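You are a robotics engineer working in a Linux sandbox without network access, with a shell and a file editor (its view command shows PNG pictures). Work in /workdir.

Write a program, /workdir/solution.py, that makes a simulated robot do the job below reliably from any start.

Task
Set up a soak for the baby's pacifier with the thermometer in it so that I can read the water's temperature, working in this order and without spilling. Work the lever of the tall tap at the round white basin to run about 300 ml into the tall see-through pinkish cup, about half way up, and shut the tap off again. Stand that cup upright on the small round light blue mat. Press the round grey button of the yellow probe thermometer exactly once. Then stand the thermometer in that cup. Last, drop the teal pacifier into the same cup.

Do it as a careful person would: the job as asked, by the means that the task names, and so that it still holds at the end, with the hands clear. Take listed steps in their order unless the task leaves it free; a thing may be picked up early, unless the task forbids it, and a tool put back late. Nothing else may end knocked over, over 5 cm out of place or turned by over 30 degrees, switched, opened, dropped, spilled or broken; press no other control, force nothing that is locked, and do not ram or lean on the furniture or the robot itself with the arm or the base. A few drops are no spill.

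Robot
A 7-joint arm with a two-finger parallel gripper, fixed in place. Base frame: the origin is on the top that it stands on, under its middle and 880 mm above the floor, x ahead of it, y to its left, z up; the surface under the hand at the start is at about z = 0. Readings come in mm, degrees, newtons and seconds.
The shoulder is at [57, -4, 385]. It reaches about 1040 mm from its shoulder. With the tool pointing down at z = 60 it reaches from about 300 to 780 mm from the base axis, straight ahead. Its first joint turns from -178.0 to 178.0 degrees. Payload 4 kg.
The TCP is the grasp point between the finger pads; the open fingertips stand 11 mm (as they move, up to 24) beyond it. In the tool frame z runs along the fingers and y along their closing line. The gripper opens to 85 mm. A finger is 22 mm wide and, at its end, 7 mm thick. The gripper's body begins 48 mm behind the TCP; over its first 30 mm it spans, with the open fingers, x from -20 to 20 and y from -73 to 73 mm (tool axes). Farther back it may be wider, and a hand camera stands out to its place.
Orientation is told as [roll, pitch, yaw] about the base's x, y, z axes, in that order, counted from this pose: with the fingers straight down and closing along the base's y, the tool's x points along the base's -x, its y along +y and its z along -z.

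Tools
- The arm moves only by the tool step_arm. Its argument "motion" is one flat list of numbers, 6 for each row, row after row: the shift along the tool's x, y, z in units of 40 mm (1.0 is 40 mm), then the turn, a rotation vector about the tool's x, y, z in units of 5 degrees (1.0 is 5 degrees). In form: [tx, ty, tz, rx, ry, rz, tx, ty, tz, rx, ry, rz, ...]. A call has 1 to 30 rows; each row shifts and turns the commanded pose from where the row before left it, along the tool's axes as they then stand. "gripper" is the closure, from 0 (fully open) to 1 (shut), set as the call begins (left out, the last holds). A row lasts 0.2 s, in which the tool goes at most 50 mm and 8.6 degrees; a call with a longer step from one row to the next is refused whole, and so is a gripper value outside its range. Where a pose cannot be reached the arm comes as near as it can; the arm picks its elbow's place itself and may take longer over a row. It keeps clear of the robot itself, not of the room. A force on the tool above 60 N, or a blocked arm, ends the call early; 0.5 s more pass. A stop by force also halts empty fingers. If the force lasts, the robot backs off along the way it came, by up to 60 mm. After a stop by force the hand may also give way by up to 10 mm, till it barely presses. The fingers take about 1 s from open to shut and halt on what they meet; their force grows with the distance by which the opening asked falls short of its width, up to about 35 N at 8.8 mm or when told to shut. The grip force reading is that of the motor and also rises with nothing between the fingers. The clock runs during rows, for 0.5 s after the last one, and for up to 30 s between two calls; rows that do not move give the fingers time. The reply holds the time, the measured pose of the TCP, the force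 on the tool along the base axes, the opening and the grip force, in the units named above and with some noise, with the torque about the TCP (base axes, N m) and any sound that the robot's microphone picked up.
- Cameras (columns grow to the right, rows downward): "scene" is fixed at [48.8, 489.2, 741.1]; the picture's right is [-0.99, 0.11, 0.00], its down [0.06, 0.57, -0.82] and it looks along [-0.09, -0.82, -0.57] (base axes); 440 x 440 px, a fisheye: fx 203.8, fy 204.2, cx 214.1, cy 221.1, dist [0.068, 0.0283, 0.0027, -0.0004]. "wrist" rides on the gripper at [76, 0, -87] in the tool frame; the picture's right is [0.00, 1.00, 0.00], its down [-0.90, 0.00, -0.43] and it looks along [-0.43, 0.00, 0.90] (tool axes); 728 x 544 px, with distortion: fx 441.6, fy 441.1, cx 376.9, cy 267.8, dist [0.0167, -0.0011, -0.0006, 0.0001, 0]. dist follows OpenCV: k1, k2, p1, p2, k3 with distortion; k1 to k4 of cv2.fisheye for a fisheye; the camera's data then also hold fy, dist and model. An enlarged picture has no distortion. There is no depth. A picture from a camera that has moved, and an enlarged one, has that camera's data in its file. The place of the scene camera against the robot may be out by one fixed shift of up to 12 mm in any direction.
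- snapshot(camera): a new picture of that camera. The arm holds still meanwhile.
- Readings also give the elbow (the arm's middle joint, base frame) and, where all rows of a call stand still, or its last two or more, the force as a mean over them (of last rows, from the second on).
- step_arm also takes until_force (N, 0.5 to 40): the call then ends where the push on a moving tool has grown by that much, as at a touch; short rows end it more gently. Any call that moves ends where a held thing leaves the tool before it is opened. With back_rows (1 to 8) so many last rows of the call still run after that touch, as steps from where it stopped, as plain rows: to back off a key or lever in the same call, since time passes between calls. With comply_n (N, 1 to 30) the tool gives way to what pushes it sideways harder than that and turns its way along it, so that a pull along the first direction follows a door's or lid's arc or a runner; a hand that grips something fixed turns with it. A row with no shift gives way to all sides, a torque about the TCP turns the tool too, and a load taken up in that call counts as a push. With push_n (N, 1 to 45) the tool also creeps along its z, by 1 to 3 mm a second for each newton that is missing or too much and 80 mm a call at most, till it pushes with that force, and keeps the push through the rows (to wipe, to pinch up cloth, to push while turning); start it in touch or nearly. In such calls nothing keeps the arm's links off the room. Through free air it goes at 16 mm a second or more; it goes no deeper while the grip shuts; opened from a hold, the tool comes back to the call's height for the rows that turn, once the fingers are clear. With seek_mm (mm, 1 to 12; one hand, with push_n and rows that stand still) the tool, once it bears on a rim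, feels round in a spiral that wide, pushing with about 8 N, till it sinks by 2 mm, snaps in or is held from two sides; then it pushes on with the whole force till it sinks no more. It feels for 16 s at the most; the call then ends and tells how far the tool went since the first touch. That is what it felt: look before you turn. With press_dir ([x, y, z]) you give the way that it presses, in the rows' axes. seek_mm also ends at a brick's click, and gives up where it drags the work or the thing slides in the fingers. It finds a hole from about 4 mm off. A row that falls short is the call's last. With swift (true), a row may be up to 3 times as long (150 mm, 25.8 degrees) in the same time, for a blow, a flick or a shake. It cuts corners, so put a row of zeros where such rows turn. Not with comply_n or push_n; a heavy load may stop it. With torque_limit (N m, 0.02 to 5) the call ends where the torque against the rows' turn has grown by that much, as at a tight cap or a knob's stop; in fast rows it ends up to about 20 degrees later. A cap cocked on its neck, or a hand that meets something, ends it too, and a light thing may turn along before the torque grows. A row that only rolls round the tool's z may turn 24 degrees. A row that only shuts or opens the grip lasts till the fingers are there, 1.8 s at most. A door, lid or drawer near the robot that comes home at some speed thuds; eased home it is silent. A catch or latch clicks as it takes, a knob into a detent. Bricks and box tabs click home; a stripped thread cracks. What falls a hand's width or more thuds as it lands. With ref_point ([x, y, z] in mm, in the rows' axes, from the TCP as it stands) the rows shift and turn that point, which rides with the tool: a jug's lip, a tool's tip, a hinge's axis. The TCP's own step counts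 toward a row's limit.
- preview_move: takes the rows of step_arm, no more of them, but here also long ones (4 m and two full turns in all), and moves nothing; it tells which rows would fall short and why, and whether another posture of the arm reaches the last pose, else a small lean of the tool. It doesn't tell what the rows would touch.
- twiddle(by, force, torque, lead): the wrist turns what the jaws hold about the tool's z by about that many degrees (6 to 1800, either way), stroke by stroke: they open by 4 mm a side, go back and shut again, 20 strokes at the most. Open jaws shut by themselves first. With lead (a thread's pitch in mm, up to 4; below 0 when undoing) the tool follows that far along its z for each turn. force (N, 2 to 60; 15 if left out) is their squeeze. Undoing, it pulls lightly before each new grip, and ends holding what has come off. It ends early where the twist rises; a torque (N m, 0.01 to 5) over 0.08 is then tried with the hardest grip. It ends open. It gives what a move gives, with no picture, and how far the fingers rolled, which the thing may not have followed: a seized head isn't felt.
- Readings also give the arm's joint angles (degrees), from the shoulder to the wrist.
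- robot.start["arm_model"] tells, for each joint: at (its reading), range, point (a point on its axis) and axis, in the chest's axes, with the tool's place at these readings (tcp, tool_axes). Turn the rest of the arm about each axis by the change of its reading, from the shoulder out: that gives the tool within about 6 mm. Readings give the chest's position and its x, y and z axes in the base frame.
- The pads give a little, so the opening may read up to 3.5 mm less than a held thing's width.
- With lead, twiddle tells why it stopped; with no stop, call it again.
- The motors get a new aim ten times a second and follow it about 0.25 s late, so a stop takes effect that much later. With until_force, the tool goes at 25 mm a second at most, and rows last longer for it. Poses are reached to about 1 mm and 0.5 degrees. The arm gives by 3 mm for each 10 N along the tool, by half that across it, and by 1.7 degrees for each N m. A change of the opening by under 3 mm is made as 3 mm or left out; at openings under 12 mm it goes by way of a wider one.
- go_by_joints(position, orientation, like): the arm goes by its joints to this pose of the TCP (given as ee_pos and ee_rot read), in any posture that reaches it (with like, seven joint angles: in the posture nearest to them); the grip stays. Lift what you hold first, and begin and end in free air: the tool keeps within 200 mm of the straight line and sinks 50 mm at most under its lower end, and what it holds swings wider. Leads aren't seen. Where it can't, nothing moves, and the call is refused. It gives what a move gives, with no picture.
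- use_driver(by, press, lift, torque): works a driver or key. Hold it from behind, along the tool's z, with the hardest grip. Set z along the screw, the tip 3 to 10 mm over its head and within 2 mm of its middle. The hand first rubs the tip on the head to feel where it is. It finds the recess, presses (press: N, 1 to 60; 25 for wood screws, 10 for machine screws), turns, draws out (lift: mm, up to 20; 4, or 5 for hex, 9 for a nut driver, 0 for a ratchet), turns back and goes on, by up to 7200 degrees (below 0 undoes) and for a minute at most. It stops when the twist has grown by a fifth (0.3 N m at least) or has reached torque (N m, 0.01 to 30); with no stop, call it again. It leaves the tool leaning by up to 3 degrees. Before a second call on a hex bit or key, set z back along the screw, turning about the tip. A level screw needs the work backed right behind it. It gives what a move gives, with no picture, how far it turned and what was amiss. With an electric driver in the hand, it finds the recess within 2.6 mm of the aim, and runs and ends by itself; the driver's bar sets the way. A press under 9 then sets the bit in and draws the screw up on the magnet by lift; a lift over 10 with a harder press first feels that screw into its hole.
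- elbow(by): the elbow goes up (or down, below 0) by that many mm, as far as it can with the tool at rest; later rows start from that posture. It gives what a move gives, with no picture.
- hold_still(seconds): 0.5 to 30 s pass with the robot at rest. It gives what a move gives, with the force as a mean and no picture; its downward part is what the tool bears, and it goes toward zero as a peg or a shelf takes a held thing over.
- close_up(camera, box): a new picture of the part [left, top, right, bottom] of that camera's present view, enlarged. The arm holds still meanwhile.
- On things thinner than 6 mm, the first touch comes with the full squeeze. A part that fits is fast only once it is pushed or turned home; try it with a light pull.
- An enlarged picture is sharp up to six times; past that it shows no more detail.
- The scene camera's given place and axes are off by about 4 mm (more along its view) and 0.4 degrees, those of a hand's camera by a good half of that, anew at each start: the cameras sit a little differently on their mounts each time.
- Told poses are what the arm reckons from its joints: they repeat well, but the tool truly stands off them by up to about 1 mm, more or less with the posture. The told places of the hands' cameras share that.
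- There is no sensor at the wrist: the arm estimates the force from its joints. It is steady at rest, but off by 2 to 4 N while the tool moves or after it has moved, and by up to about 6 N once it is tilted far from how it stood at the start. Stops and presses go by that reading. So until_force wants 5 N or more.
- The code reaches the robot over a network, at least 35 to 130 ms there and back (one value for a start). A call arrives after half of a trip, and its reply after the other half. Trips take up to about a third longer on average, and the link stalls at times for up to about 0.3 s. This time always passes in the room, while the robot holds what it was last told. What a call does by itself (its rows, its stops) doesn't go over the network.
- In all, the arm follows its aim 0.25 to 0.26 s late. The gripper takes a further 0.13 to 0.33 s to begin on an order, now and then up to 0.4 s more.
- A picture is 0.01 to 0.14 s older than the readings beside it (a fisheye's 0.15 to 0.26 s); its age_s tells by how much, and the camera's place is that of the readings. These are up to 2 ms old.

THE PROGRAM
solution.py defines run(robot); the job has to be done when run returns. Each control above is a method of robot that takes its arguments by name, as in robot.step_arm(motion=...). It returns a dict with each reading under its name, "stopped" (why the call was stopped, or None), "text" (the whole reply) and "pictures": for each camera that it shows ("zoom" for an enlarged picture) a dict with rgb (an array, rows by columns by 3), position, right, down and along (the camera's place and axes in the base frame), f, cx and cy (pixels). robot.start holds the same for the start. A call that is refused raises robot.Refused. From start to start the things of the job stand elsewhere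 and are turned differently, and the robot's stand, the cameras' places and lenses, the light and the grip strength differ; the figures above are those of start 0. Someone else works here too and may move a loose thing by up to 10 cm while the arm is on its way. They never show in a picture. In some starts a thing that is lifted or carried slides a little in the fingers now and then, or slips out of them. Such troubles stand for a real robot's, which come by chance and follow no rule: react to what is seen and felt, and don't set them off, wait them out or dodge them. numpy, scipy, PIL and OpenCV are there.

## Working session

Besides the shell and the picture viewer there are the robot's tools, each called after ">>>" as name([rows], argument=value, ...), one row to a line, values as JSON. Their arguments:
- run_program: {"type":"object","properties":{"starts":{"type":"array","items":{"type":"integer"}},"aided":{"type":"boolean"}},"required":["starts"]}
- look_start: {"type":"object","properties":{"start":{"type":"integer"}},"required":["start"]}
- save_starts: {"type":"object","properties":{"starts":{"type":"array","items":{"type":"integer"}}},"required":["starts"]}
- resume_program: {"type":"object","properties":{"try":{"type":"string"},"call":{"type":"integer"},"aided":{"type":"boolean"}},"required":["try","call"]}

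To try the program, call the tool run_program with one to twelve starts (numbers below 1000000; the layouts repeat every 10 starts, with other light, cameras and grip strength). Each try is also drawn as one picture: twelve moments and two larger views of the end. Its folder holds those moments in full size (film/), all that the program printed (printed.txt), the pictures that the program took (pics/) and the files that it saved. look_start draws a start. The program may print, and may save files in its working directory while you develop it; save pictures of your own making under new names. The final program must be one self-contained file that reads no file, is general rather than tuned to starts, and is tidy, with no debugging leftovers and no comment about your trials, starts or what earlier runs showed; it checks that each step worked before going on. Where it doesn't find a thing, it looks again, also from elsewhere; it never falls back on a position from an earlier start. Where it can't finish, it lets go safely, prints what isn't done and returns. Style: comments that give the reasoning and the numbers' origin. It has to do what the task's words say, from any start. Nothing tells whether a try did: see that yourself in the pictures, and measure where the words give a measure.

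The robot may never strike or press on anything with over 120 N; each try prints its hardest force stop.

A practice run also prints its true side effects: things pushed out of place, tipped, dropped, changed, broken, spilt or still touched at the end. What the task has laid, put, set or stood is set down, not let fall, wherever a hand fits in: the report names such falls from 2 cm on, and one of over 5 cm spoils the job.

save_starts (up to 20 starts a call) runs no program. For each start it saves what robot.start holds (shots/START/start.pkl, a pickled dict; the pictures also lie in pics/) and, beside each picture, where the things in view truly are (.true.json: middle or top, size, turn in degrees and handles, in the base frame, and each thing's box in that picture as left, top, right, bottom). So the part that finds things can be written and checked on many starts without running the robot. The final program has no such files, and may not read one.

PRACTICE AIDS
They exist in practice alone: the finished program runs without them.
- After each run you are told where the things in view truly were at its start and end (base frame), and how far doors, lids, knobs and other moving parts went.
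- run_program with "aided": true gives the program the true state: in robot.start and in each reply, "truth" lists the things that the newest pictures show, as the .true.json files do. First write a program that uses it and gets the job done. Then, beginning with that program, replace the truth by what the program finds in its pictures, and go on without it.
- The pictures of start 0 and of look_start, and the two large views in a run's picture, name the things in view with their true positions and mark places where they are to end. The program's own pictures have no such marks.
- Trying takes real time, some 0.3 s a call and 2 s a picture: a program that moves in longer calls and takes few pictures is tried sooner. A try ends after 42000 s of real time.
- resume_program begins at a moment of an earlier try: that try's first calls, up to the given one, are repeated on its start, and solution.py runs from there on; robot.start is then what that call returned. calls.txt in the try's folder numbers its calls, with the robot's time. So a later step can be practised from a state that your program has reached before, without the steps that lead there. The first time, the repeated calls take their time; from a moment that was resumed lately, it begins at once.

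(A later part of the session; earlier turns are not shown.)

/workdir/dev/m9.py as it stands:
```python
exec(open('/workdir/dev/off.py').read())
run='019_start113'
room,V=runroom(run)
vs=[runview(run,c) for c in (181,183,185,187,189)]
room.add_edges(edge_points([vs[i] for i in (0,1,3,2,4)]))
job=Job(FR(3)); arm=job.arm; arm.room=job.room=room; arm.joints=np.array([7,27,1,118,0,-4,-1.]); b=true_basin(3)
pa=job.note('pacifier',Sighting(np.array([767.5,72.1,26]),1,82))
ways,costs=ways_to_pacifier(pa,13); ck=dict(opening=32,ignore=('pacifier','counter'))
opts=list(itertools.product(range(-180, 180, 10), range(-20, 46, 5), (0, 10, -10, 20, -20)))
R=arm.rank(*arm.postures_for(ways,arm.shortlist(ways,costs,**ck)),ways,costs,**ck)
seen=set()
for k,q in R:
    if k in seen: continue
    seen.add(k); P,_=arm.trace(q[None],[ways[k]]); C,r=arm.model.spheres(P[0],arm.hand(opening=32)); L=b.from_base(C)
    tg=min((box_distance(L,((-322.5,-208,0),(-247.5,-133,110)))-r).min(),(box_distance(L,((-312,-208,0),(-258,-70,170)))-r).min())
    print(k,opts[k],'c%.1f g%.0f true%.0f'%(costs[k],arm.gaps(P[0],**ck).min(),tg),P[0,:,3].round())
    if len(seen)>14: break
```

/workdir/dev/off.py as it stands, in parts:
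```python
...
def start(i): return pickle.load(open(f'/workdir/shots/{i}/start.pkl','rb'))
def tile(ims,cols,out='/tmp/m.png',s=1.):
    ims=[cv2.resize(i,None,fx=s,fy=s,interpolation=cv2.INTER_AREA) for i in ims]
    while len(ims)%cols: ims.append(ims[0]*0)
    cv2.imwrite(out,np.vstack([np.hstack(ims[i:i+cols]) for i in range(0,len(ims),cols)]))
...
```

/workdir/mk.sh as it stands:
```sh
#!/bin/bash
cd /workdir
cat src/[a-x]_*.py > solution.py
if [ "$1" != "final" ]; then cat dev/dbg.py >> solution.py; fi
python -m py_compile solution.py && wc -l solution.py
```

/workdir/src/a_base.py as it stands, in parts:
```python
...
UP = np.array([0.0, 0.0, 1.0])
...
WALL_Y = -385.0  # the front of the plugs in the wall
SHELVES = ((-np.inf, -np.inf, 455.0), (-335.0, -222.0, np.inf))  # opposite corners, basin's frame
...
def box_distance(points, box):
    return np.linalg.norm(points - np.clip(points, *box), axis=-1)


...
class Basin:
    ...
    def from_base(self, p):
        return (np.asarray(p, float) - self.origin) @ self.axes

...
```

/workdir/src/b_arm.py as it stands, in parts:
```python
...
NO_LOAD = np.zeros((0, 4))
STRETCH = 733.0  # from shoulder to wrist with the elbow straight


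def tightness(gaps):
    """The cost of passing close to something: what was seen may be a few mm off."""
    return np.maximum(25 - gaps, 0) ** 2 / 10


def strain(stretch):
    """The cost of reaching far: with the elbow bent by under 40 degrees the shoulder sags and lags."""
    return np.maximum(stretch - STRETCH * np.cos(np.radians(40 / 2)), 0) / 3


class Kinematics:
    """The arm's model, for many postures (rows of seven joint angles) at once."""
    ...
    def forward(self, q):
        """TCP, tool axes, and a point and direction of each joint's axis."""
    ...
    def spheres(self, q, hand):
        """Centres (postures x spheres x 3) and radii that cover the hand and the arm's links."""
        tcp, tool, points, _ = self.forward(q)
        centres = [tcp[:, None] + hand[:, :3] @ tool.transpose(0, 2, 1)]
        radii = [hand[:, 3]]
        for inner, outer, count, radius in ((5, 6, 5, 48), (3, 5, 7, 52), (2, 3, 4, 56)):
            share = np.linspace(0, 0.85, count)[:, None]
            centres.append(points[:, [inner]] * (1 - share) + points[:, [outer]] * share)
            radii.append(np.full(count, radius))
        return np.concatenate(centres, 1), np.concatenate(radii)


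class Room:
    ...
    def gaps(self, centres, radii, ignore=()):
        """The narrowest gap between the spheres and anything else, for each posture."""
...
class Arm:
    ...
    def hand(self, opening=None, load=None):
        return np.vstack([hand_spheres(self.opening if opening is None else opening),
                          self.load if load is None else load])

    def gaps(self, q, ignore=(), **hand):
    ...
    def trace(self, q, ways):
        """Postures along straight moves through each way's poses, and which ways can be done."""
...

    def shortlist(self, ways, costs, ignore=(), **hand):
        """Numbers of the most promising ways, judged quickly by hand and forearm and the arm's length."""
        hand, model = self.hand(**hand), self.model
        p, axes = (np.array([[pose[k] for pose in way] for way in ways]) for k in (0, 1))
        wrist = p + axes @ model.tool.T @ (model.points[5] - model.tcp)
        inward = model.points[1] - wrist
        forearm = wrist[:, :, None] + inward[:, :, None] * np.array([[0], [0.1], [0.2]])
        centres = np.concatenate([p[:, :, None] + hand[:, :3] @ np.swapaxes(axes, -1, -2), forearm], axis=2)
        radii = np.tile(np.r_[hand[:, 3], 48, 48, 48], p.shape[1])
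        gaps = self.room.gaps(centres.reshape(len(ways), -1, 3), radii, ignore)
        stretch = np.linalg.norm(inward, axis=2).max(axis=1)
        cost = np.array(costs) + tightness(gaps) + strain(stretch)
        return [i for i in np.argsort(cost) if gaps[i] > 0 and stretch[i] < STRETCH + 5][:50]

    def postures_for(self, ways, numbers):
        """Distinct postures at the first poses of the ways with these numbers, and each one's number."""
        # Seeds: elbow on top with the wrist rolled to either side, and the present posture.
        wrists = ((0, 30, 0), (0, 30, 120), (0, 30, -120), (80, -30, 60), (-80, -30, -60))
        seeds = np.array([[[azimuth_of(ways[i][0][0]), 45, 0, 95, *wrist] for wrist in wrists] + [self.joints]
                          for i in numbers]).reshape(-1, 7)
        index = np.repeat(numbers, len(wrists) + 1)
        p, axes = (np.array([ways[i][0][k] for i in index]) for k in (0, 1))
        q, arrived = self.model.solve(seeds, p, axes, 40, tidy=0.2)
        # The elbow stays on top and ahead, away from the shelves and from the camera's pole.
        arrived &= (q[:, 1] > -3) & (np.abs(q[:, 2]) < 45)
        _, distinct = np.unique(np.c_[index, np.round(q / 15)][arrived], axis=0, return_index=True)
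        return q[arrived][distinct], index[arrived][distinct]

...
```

```bash
cd /workdir; cat >> dev/m9.py <<'E'
nums=arm.shortlist(ways,costs,**ck); print(len(nums),[opts[k] for k in nums[:50]])
q,idx=arm.postures_for(ways,nums); print(len(q)); 
if len(q):
    P,done=arm.trace(q,[ways[k] for k in idx]); print(done.sum(), P[:,:,3].min(1).round())
print(arm.model.points[1], start(3)['chest position'],start(13)['chest position'])
E
python dev/m9.py; grep -m3 "go_b" runs/019_start113/log.txt
```

```text
50 [(-10, 5, 10), (-20, 0, 10), (0, 5, 10), (-40, 0, 10), (-30, 0, 10), (0, 0, 0), (10, 0, 0), (-10, 0, 0), (-70, -5, 10), (-20, 0, 0), (-30, 0, 0), (-40, 0, 0), (-20, 5, 10), (-50, 0, 0), (-60, 0, 0), (0, -5, 0), (-50, 0, 10), (10, -5, 0), (-10, -5, 0), (10, 5, 10), (-10, 0, 10), (-70, 0, 0), (-80, -15, 20), (-60, -5, 20), (-70, -10, 20), (-80, -10, 10), (-20, -5, 0), (-60, -5, 10), (-170, 0, -10), (0, 0, 10), (-50, 0, 20), (10, 0, 10), (-80, -5, 0), (-170, -5, -10), (20, -5, 0), (100, 5, 0), (-20, 5, 20), (100, 10, 0), (20, 0, 10), (-20, 10, 20), (-20, 0, -10), (-30, 5, 10), (-50, 5, -10), (-30, 5, 20), (-40, 0, 20), (-70, -5, 0), (90, 10, 0), (-60, 0, 10), (-10, 10, 20), (20, 0, 0)]
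83
83 [38. 39. 20. 21. 19. 63. 63. 49. 50. 26. 26. 61. 61. 22. 23. 49. 50. 29. 30. 45. 46. 61. 61. 61. 29. 30. 51. 52. 29. 30. 49. 50. 62. 62. 63. 29. 30. 46. 47.
 57. 29. 30. 43. 43. 53. 53. 60. 29. 38. 50. 54. 54. 54. 63. 63. 63. 29. 34. 34. 47. 46. 58. 29. 28. 28. 42. 42. 29. 20. 38. 38. 29. 27. 27. 29. 25. 25. 25.
 27. 20. 20. 19. 21.]
[ 65.1  -1.2 384.7] [-0.1, 0.2, 384.7] [0.0, 0.0, 384.8]
[  1    3.4]    go_b   p [424.5 -60.  550.4] w 85.2 F [ 1.8 -0.7  1.1] q [  -9   -3    0   85    0   83 -160] 
[  3    6.6]    go_b   p [ 247.8 -317.8  549.8] w 85.2 F [-0.3 -0.2  1.1] q [ -57   -3    3   85    0   83 -160] 
[  5   12.2]    go_b   p [339.6 240.9 550.1] w 85.2 F [ 0.4 -0.5  1.3] q [  33   -3   -7   85    0   83 -160] 
```

```bash
cd /workdir; cat >> dev/m9.py <<'E'
for j in range(0,30,3):
    C,r=arm.model.spheres(P[j],arm.hand(opening=32))
    print(opts[idx[j]],q[j].round(),arm.gaps(P[j],**ck).round(),{n:round(float(room.gaps(C,r,ignore=[x for x in room.clouds if x!=n]+['counter']).min())) for n in room.clouds})
print(room.floor)
E
python dev/m9.py | tail -11
```

```text
(-170, -5, -10) [   3.   73.   11.   39.  -23.   67. -156.] [-28. -28. -13.   5.] {'basin': -28, 'tap': -28, 'lever': -28, 'clutter': -28, 'pacifier': -28}
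(-170, 0, -10) [  6.  82.  38.  21. 133. -85.  23.] [-4. -4. 13. 20.] {'basin': -4, 'tap': -4, 'lever': -4, 'clutter': -4, 'pacifier': -4}
(-80, -15, 20) [  3.  65.  18.  67. 127. -48. 147.] [-21. -21. -13.   0.] {'basin': -21, 'tap': -21, 'lever': -21, 'clutter': -21, 'pacifier': -21}
(-80, -5, 0) [  4.  79.   4.  26.  -9.  77. -76.] [-14. -14.   2.  14.] {'basin': -14, 'tap': -14, 'lever': -14, 'clutter': -14, 'pacifier': -14}
(-70, -10, 20) [  5.  65.  18.  65. 131. -48. 152.] [-19. -19. -11.   1.] {'basin': -19, 'tap': -19, 'lever': -19, 'clutter': -19, 'pacifier': -19}
(-70, -5, 10) [  3.  68.   4.  51. -16.  54. -57.] [-26. -26. -12.  -0.] {'basin': -26, 'tap': -26, 'lever': -26, 'clutter': -26, 'pacifier': -26}
(-70, 0, 0) [ 13.  78.  34.  31. 146. -76. 119.] [ 2.  2. 18. 15.] {'basin': 2, 'tap': 2, 'lever': 2, 'clutter': 2, 'pacifier': -2}
(-60, -5, 20) [ -3.  64.  -1.  64. -24.  41. -34.] [-27. -27. -22.  -8.] {'basin': -27, 'tap': -27, 'lever': -27, 'clutter': -27, 'pacifier': -27}
(-60, 0, 0) [  7.  77.   4.  30.  -4.  73. -59.] [-8. -8.  9. 17.] {'basin': -8, 'tap': -8, 'lever': -8, 'clutter': -8, 'pacifier': -8}
(-60, 0, 10) [ 13.  68.  25.  55. 144. -55. 141.] [-7. -7.  5.  9.] {'basin': -7, 'tap': -7, 'lever': -7, 'clutter': -7, 'pacifier': -7}
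0
```

```bash
cd /workdir; python - <<'E'
def sub(f,a,b):
    s=open(f).read(); assert s.count(a)==1,(f,a,s.count(a)); open(f,'w').write(s.replace(a,b))
B='src/b_arm.py'
sub(B,"STRETCH = 733.0  # from shoulder to wrist with the elbow straight\n",
"UPPER_ARM, FOREARM = 420.8, 314.3  # between the joints' axes in the arm's model\nSTRETCH = UPPER_ARM + FOREARM\n")
s=open(B).read()
a=s.index('    def shortlist(self'); b=s.index('    def postures_for')
s=s[:a]+'''    def shortlist(self, ways, costs, ignore=(), **hand):
        """Numbers of the most promising ways, judged quickly by hand and forearm with the elbow on top."""
        hand, model = self.hand(**hand), self.model
        p, axes = (np.array([[pose[k] for pose in way] for way in ways]) for k in (0, 1))
        wrist = p + axes @ model.tool.T @ (model.points[5] - model.tcp)
        stretch = np.linalg.norm(model.points[1] - wrist, axis=2, keepdims=True)
        inward = (model.points[1] - wrist) / stretch
        upward = (UP - inward * inward[..., 2:]) / np.sqrt(1 - inward[..., 2:] ** 2)
        cosine = np.clip((FOREARM ** 2 + stretch ** 2 - UPPER_ARM ** 2) / (2 * FOREARM * stretch), -1, 1)
        to_elbow = cosine * inward + np.sqrt(1 - cosine ** 2) * upward
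        forearm = wrist[:, :, None] + to_elbow[:, :, None] * np.arange(0, 250, 50)[:, None]
        centres = np.concatenate([p[:, :, None] + hand[:, :3] @ np.swapaxes(axes, -1, -2), forearm], axis=2)
        radii = np.tile(np.r_[hand[:, 3], np.full(5, 42)], p.shape[1])
        gaps = self.room.gaps(centres.reshape(len(ways), -1, 3), radii, ignore)
        stretch = stretch.max(axis=(1, 2))
        cost = np.array(costs) + tightness(gaps) + strain(stretch)
        return [i for i in np.argsort(cost) if gaps[i] > 0 and stretch[i] < STRETCH + 5][:120]

'''+s[b:]
open(B,'w').write(s)
sub(B,"((5, 6, 5, 48), (3, 5, 7, 52), (2, 3, 4, 56))","((5, 6, 5, 46), (3, 5, 7, 49), (2, 3, 4, 56))")
E
head -20 dev/m9.py | sed '/^nums=/,$d' > dev/m10.py; time python dev/m10.py; sed -i 's/FR(3)/FR(13)/' dev/m10.py; python dev/m10.py | head -5; python - <<'E'
exec(open('/workdir/dev/off.py').read())
for i in (0,1,3,13,10,7):
    s=start(i); k=Kinematics(s); q=np.array([[13,82,4,9,6,92,-17.]]); print(i,k.points[0],k.forward(q)[0], k.forward(np.array([s['joint angles']]))[0]-s['ee_pos'])
E
```

```text
1212 (-10, 0, -10) c2.4 g10 true-1 [19. 19. 20. 20.]
1007 (-40, 5, -10) c4.9 g11 true0 [12. 12. 14. 14.]
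795 (-70, 5, 0) c4.2 g6 true-2 [36. 36. 35. 34.]
1417 (20, -5, -10) c4.1 g8 true-4 [21. 21. 21. 21.]
865 (-60, 5, 0) c3.8 g5 true-3 [38. 38. 38. 37.]
1005 (-40, 5, 0) c2.9 g4 true-3 [42. 42. 41. 40.]
935 (-50, 5, 0) c3.3 g4 true-3 [40. 40. 40. 39.]
1077 (-30, 5, -10) c4.5 g6 true-5 [24. 24. 24. 24.]
1282 (0, 0, -10) c2.0 g5 true-5 [28. 28. 28. 27.]
162 (-160, 0, -10) c8.7 g15 true2 [4. 4. 8. 9.]
942 (-50, 10, -10) c6.6 g7 true-5 [20. 20. 21. 21.]
1349 (10, -5, -20) c9.7 g10 true-2 [ 8.  8. 10. 11.]
1084 (-30, 10, -20) c11.8 g10 true-2 [10. 10. 12. 13.]
1284 (0, 0, -20) c8.0 g6 true-6 [21. 21. 21. 21.]
925 (-50, -5, 0) c3.3 g6 true23 [11. 11. 13. 13.]
1212 (-10, 0, -10) c2.4 g10 true-1 [19. 19. 20. 20.]
1007 (-40, 5, -10) c4.9 g11 true0 [12. 12. 14. 14.]
1421 (20, 0, 10) c2.8 g15 true2 [4. 4. 8. 9.]
795 (-70, 5, 0) c4.2 g6 true-2 [36. 36. 35. 34.]
1417 (20, -5, -10) c4.1 g8 true-4 [21. 21. 21. 21.]
0 [ 60.    0.2 256.6] [[768.8 106.8 132.8]] [[-0.3  0.2  0.1]]
1 [ 60.   -0.1 256.6] [[768.5 106.5 132.8]] [[-0.2  0.1 -0.2]]
3 [ 59.9   0.2 256.4] [[768.5 107.3 132.5]] [[-0.3 -0.4 -0.4]]
13 [ 60.    0.  256.5] [[768.7 106.8 132.6]] [[-0.1 -0.4 -0.4]]
10 [ 59.9   0.1 256.5] [[768.6 106.7 132.6]] [[ 0.1 -0.  -0. ]]
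7 [ 59.8   0.1 256.5] [[768.4 106.8 132.6]] [[-0.5  0.2 -0.1]]
real	0m32.008s
user	0m39.710s
sys	0m2.646s
```

```bash
cd /workdir; sed -i 's/FR(13)/FR(3)/' dev/m10.py; sed -i '$d' dev/m10.py; cat >> dev/m10.py <<'E'
    L2=room.basin.from_base(C); sh=box_distance(L2,SHELVES)-r; print('     shelf %.0f (sphere %d of %d, at %s) wall %.0f'%(sh.min(),sh.min(0).argmin(),len(r),L2.reshape(-1,3)[sh.argmin()].round(),(L2[...,1]-WALL_Y-r).min()),{n:round(float((t.query(C)[0]-r).min())) for n,t in room.clouds.items() if n in('clutter','tap','lever')})
    if len(seen)>17: break
E
python dev/m10.py | paste - - | cut -c1-200; ls runs/019_start113/film | tail -5
```

```text
1212 (-10, 0, -10) c2.4 g10 true-1 [19. 19. 20. 20.]	     shelf 39 (sphere 36 of 43, at [-320. -147.  411.]) wall 51 {'tap': 136, 'lever': 109, 'clutter': 10}
1007 (-40, 5, -10) c4.9 g11 true0 [12. 12. 14. 14.]	     shelf 47 (sphere 36 of 43, at [-314. -146.  401.]) wall 35 {'tap': 144, 'lever': 127, 'clutter': 11}
795 (-70, 5, 0) c4.2 g6 true-2 [36. 36. 35. 34.]	     shelf 11 (sphere 37 of 43, at [-314. -179.  419.]) wall 34 {'tap': 169, 'lever': 154, 'clutter': 6}
1417 (20, -5, -10) c4.1 g8 true-4 [21. 21. 21. 21.]	     shelf 44 (sphere 36 of 43, at [-318. -141.  413.]) wall 69 {'tap': 119, 'lever': 102, 'clutter': 8}
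865 (-60, 5, 0) c3.8 g5 true-3 [38. 38. 38. 37.]	     shelf 9 (sphere 37 of 43, at [-319. -178.  422.]) wall 31 {'tap': 169, 'lever': 153, 'clutter': 5}
1005 (-40, 5, 0) c2.9 g4 true-3 [42. 42. 41. 40.]	     shelf 4 (sphere 37 of 43, at [-328. -179.  425.]) wall 31 {'tap': 171, 'lever': 156, 'clutter': 4}
935 (-50, 5, 0) c3.3 g4 true-3 [40. 40. 40. 39.]	     shelf 6 (sphere 37 of 43, at [-323. -178.  424.]) wall 30 {'tap': 170, 'lever': 154, 'clutter': 4}
1077 (-30, 5, -10) c4.5 g6 true-5 [24. 24. 24. 24.]	     shelf 45 (sphere 37 of 43, at [-283. -161.  407.]) wall 41 {'tap': 149, 'lever': 121, 'clutter': 6}
1282 (0, 0, -10) c2.0 g5 true-5 [28. 28. 28. 27.]	     shelf 37 (sphere 37 of 43, at [-290. -165.  410.]) wall 63 {'tap': 135, 'lever': 109, 'clutter': 5}
162 (-160, 0, -10) c8.7 g15 true2 [4. 4. 8. 9.]	     shelf 16 (sphere 36 of 43, at [-379. -229.  390.]) wall 17 {'tap': 205, 'lever': 187, 'clutter': 15}
942 (-50, 10, -10) c6.6 g7 true-5 [20. 20. 21. 21.]	     shelf 61 (sphere 36 of 43, at [-307. -127.  409.]) wall 41 {'tap': 138, 'lever': 130, 'clutter': 7}
1349 (10, -5, -20) c9.7 g10 true-2 [ 8.  8. 10. 11.]	     shelf 97 (sphere 36 of 43, at [-286. -105.  383.]) wall 84 {'tap': 109, 'lever': 86, 'clutter': 10}
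1084 (-30, 10, -20) c11.8 g10 true-2 [10. 10. 12. 13.]	     shelf 105 (sphere 36 of 43, at [-282.  -96.  384.]) wall 59 {'tap': 110, 'lever': 91, 'clutter': 10}
1284 (0, 0, -20) c8.0 g6 true-6 [21. 21. 21. 21.]	     shelf 90 (sphere 36 of 43, at [-293. -101.  401.]) wall 77 {'tap': 117, 'lever': 90, 'clutter': 6}
925 (-50, -5, 0) c3.3 g6 true23 [11. 11. 13. 13.]	     shelf 6 (sphere 36 of 43, at [-361. -207.  402.]) wall 7 {'tap': 170, 'lever': 155, 'clutter': 25}
1487 (30, -5, -10) c4.5 g3 true-14 [30. 30. 30. 29.]	     shelf 41 (sphere 37 of 43, at [-289. -158.  411.]) wall 69 {'tap': 118, 'lever': 101, 'clutter': 3}
1549 (40, -15, -20) c13.4 g7 true-14 [20. 20. 21. 21.]	     shelf 115 (sphere 36 of 43, at [-280.  -80.  392.]) wall 85 {'tap': 101, 'lever': 86, 'clutter': 7}
1484 (30, -10, -20) c11.8 g5 true-9 [24. 24. 24. 24.]	     shelf 101 (sphere 36 of 43, at [-289.  -89.  402.]) wall 83 {'tap': 103, 'lever': 87, 'clutter': 5}
07_218s.png
08_260s.png
09_322s.png
10_379s.png
11_423s.png
```

View /workdir/runs/019_start113/film.png

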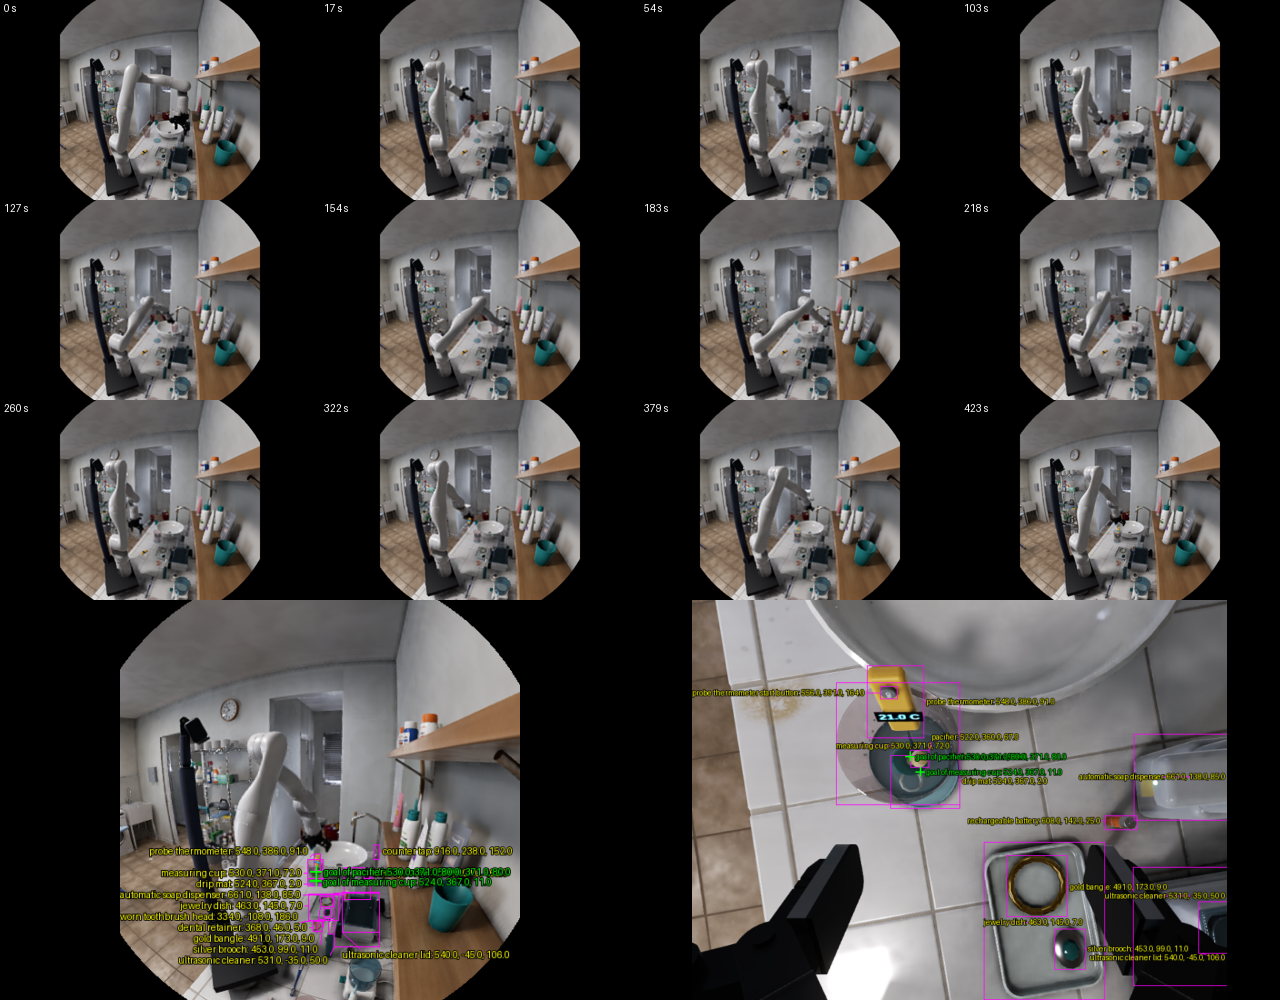

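```bash
cd /workdir; ./mk.sh; python dev/plan3.py | cut -d'|' -f1,5,10,11,12
```

```text
1767 solution.py
10 cup #0 c0 g60 e105-106 | carry #3 c2 g19 e53-130 | into #8 c3 g18 e124-132 | paci #1185 c12 g23 e102-108 | drop #15 c7 g17 e126-128
1 cup #0 c0 g60 e124-124 | carry #24 c9 g16 e82-118 | into #10 c6 g18 e120-123 | paci #1697 c6 g24 e104-105 | drop #50 c1 g18 e95-101
2 cup #0 c0 g60 e110-111 | carry #1 c5 g18 e42-121 | into #0 c0 g15 e120-133 | paci #1220 c3 g26 e88-90 | drop #75 c7 g18 e73-79
3 cup #1 c2 g60 e115-116 | carry #0 c0 g13 e66-135 | into #4 c2 g18 e125-133 | paci #1007 c5 g10 e14-16 | drop #75 c7 g18 e71-77
14 cup #0 c0 g60 e90-90 | carry #18 c6 g19 e53-136 | into #10 c6 g18 e128-131 | paci #1582 c9 g16 e32-40 | drop #70 c10 g18 e120-126
5 cup #0 c0 g60 e133-134 | carry #12 c3 g17 e50-125 | into #0 c0 g18 e122-132 | paci #861 c4 g26 e107-109 | drop #80 c4 g17 e59-65
6 cup #0 c0 g60 e116-117 | carry #24 c9 g14 e82-123 | into #10 c6 g18 e129-131 | paci #1157 c7 g15 e93-95 | drop #0 c0 g15 e120-126
17 cup #6 c6 g60 e66-67 | carry #6 c2 g15 e50-130 | into #0 c0 g18 e119-129 | paci #1707 c6 g12 e41-45 | drop #75 c7 g18 e63-70
8 cup #2 c2 g60 e136-137 | carry #0 c0 g14 e82-124 | into #0 c0 g10 e116-129 | paci #1300 c5 g27 e111-115 | drop #85 c1 g18 e84-89
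9 cup #6 c6 g60 e80-81 | carry #12 c3 g15 e53-127 | into #0 c0 g18 e120-130 | paci #1292 c4 g14 e16-24 | drop #0 c0 g18 e71-77
```

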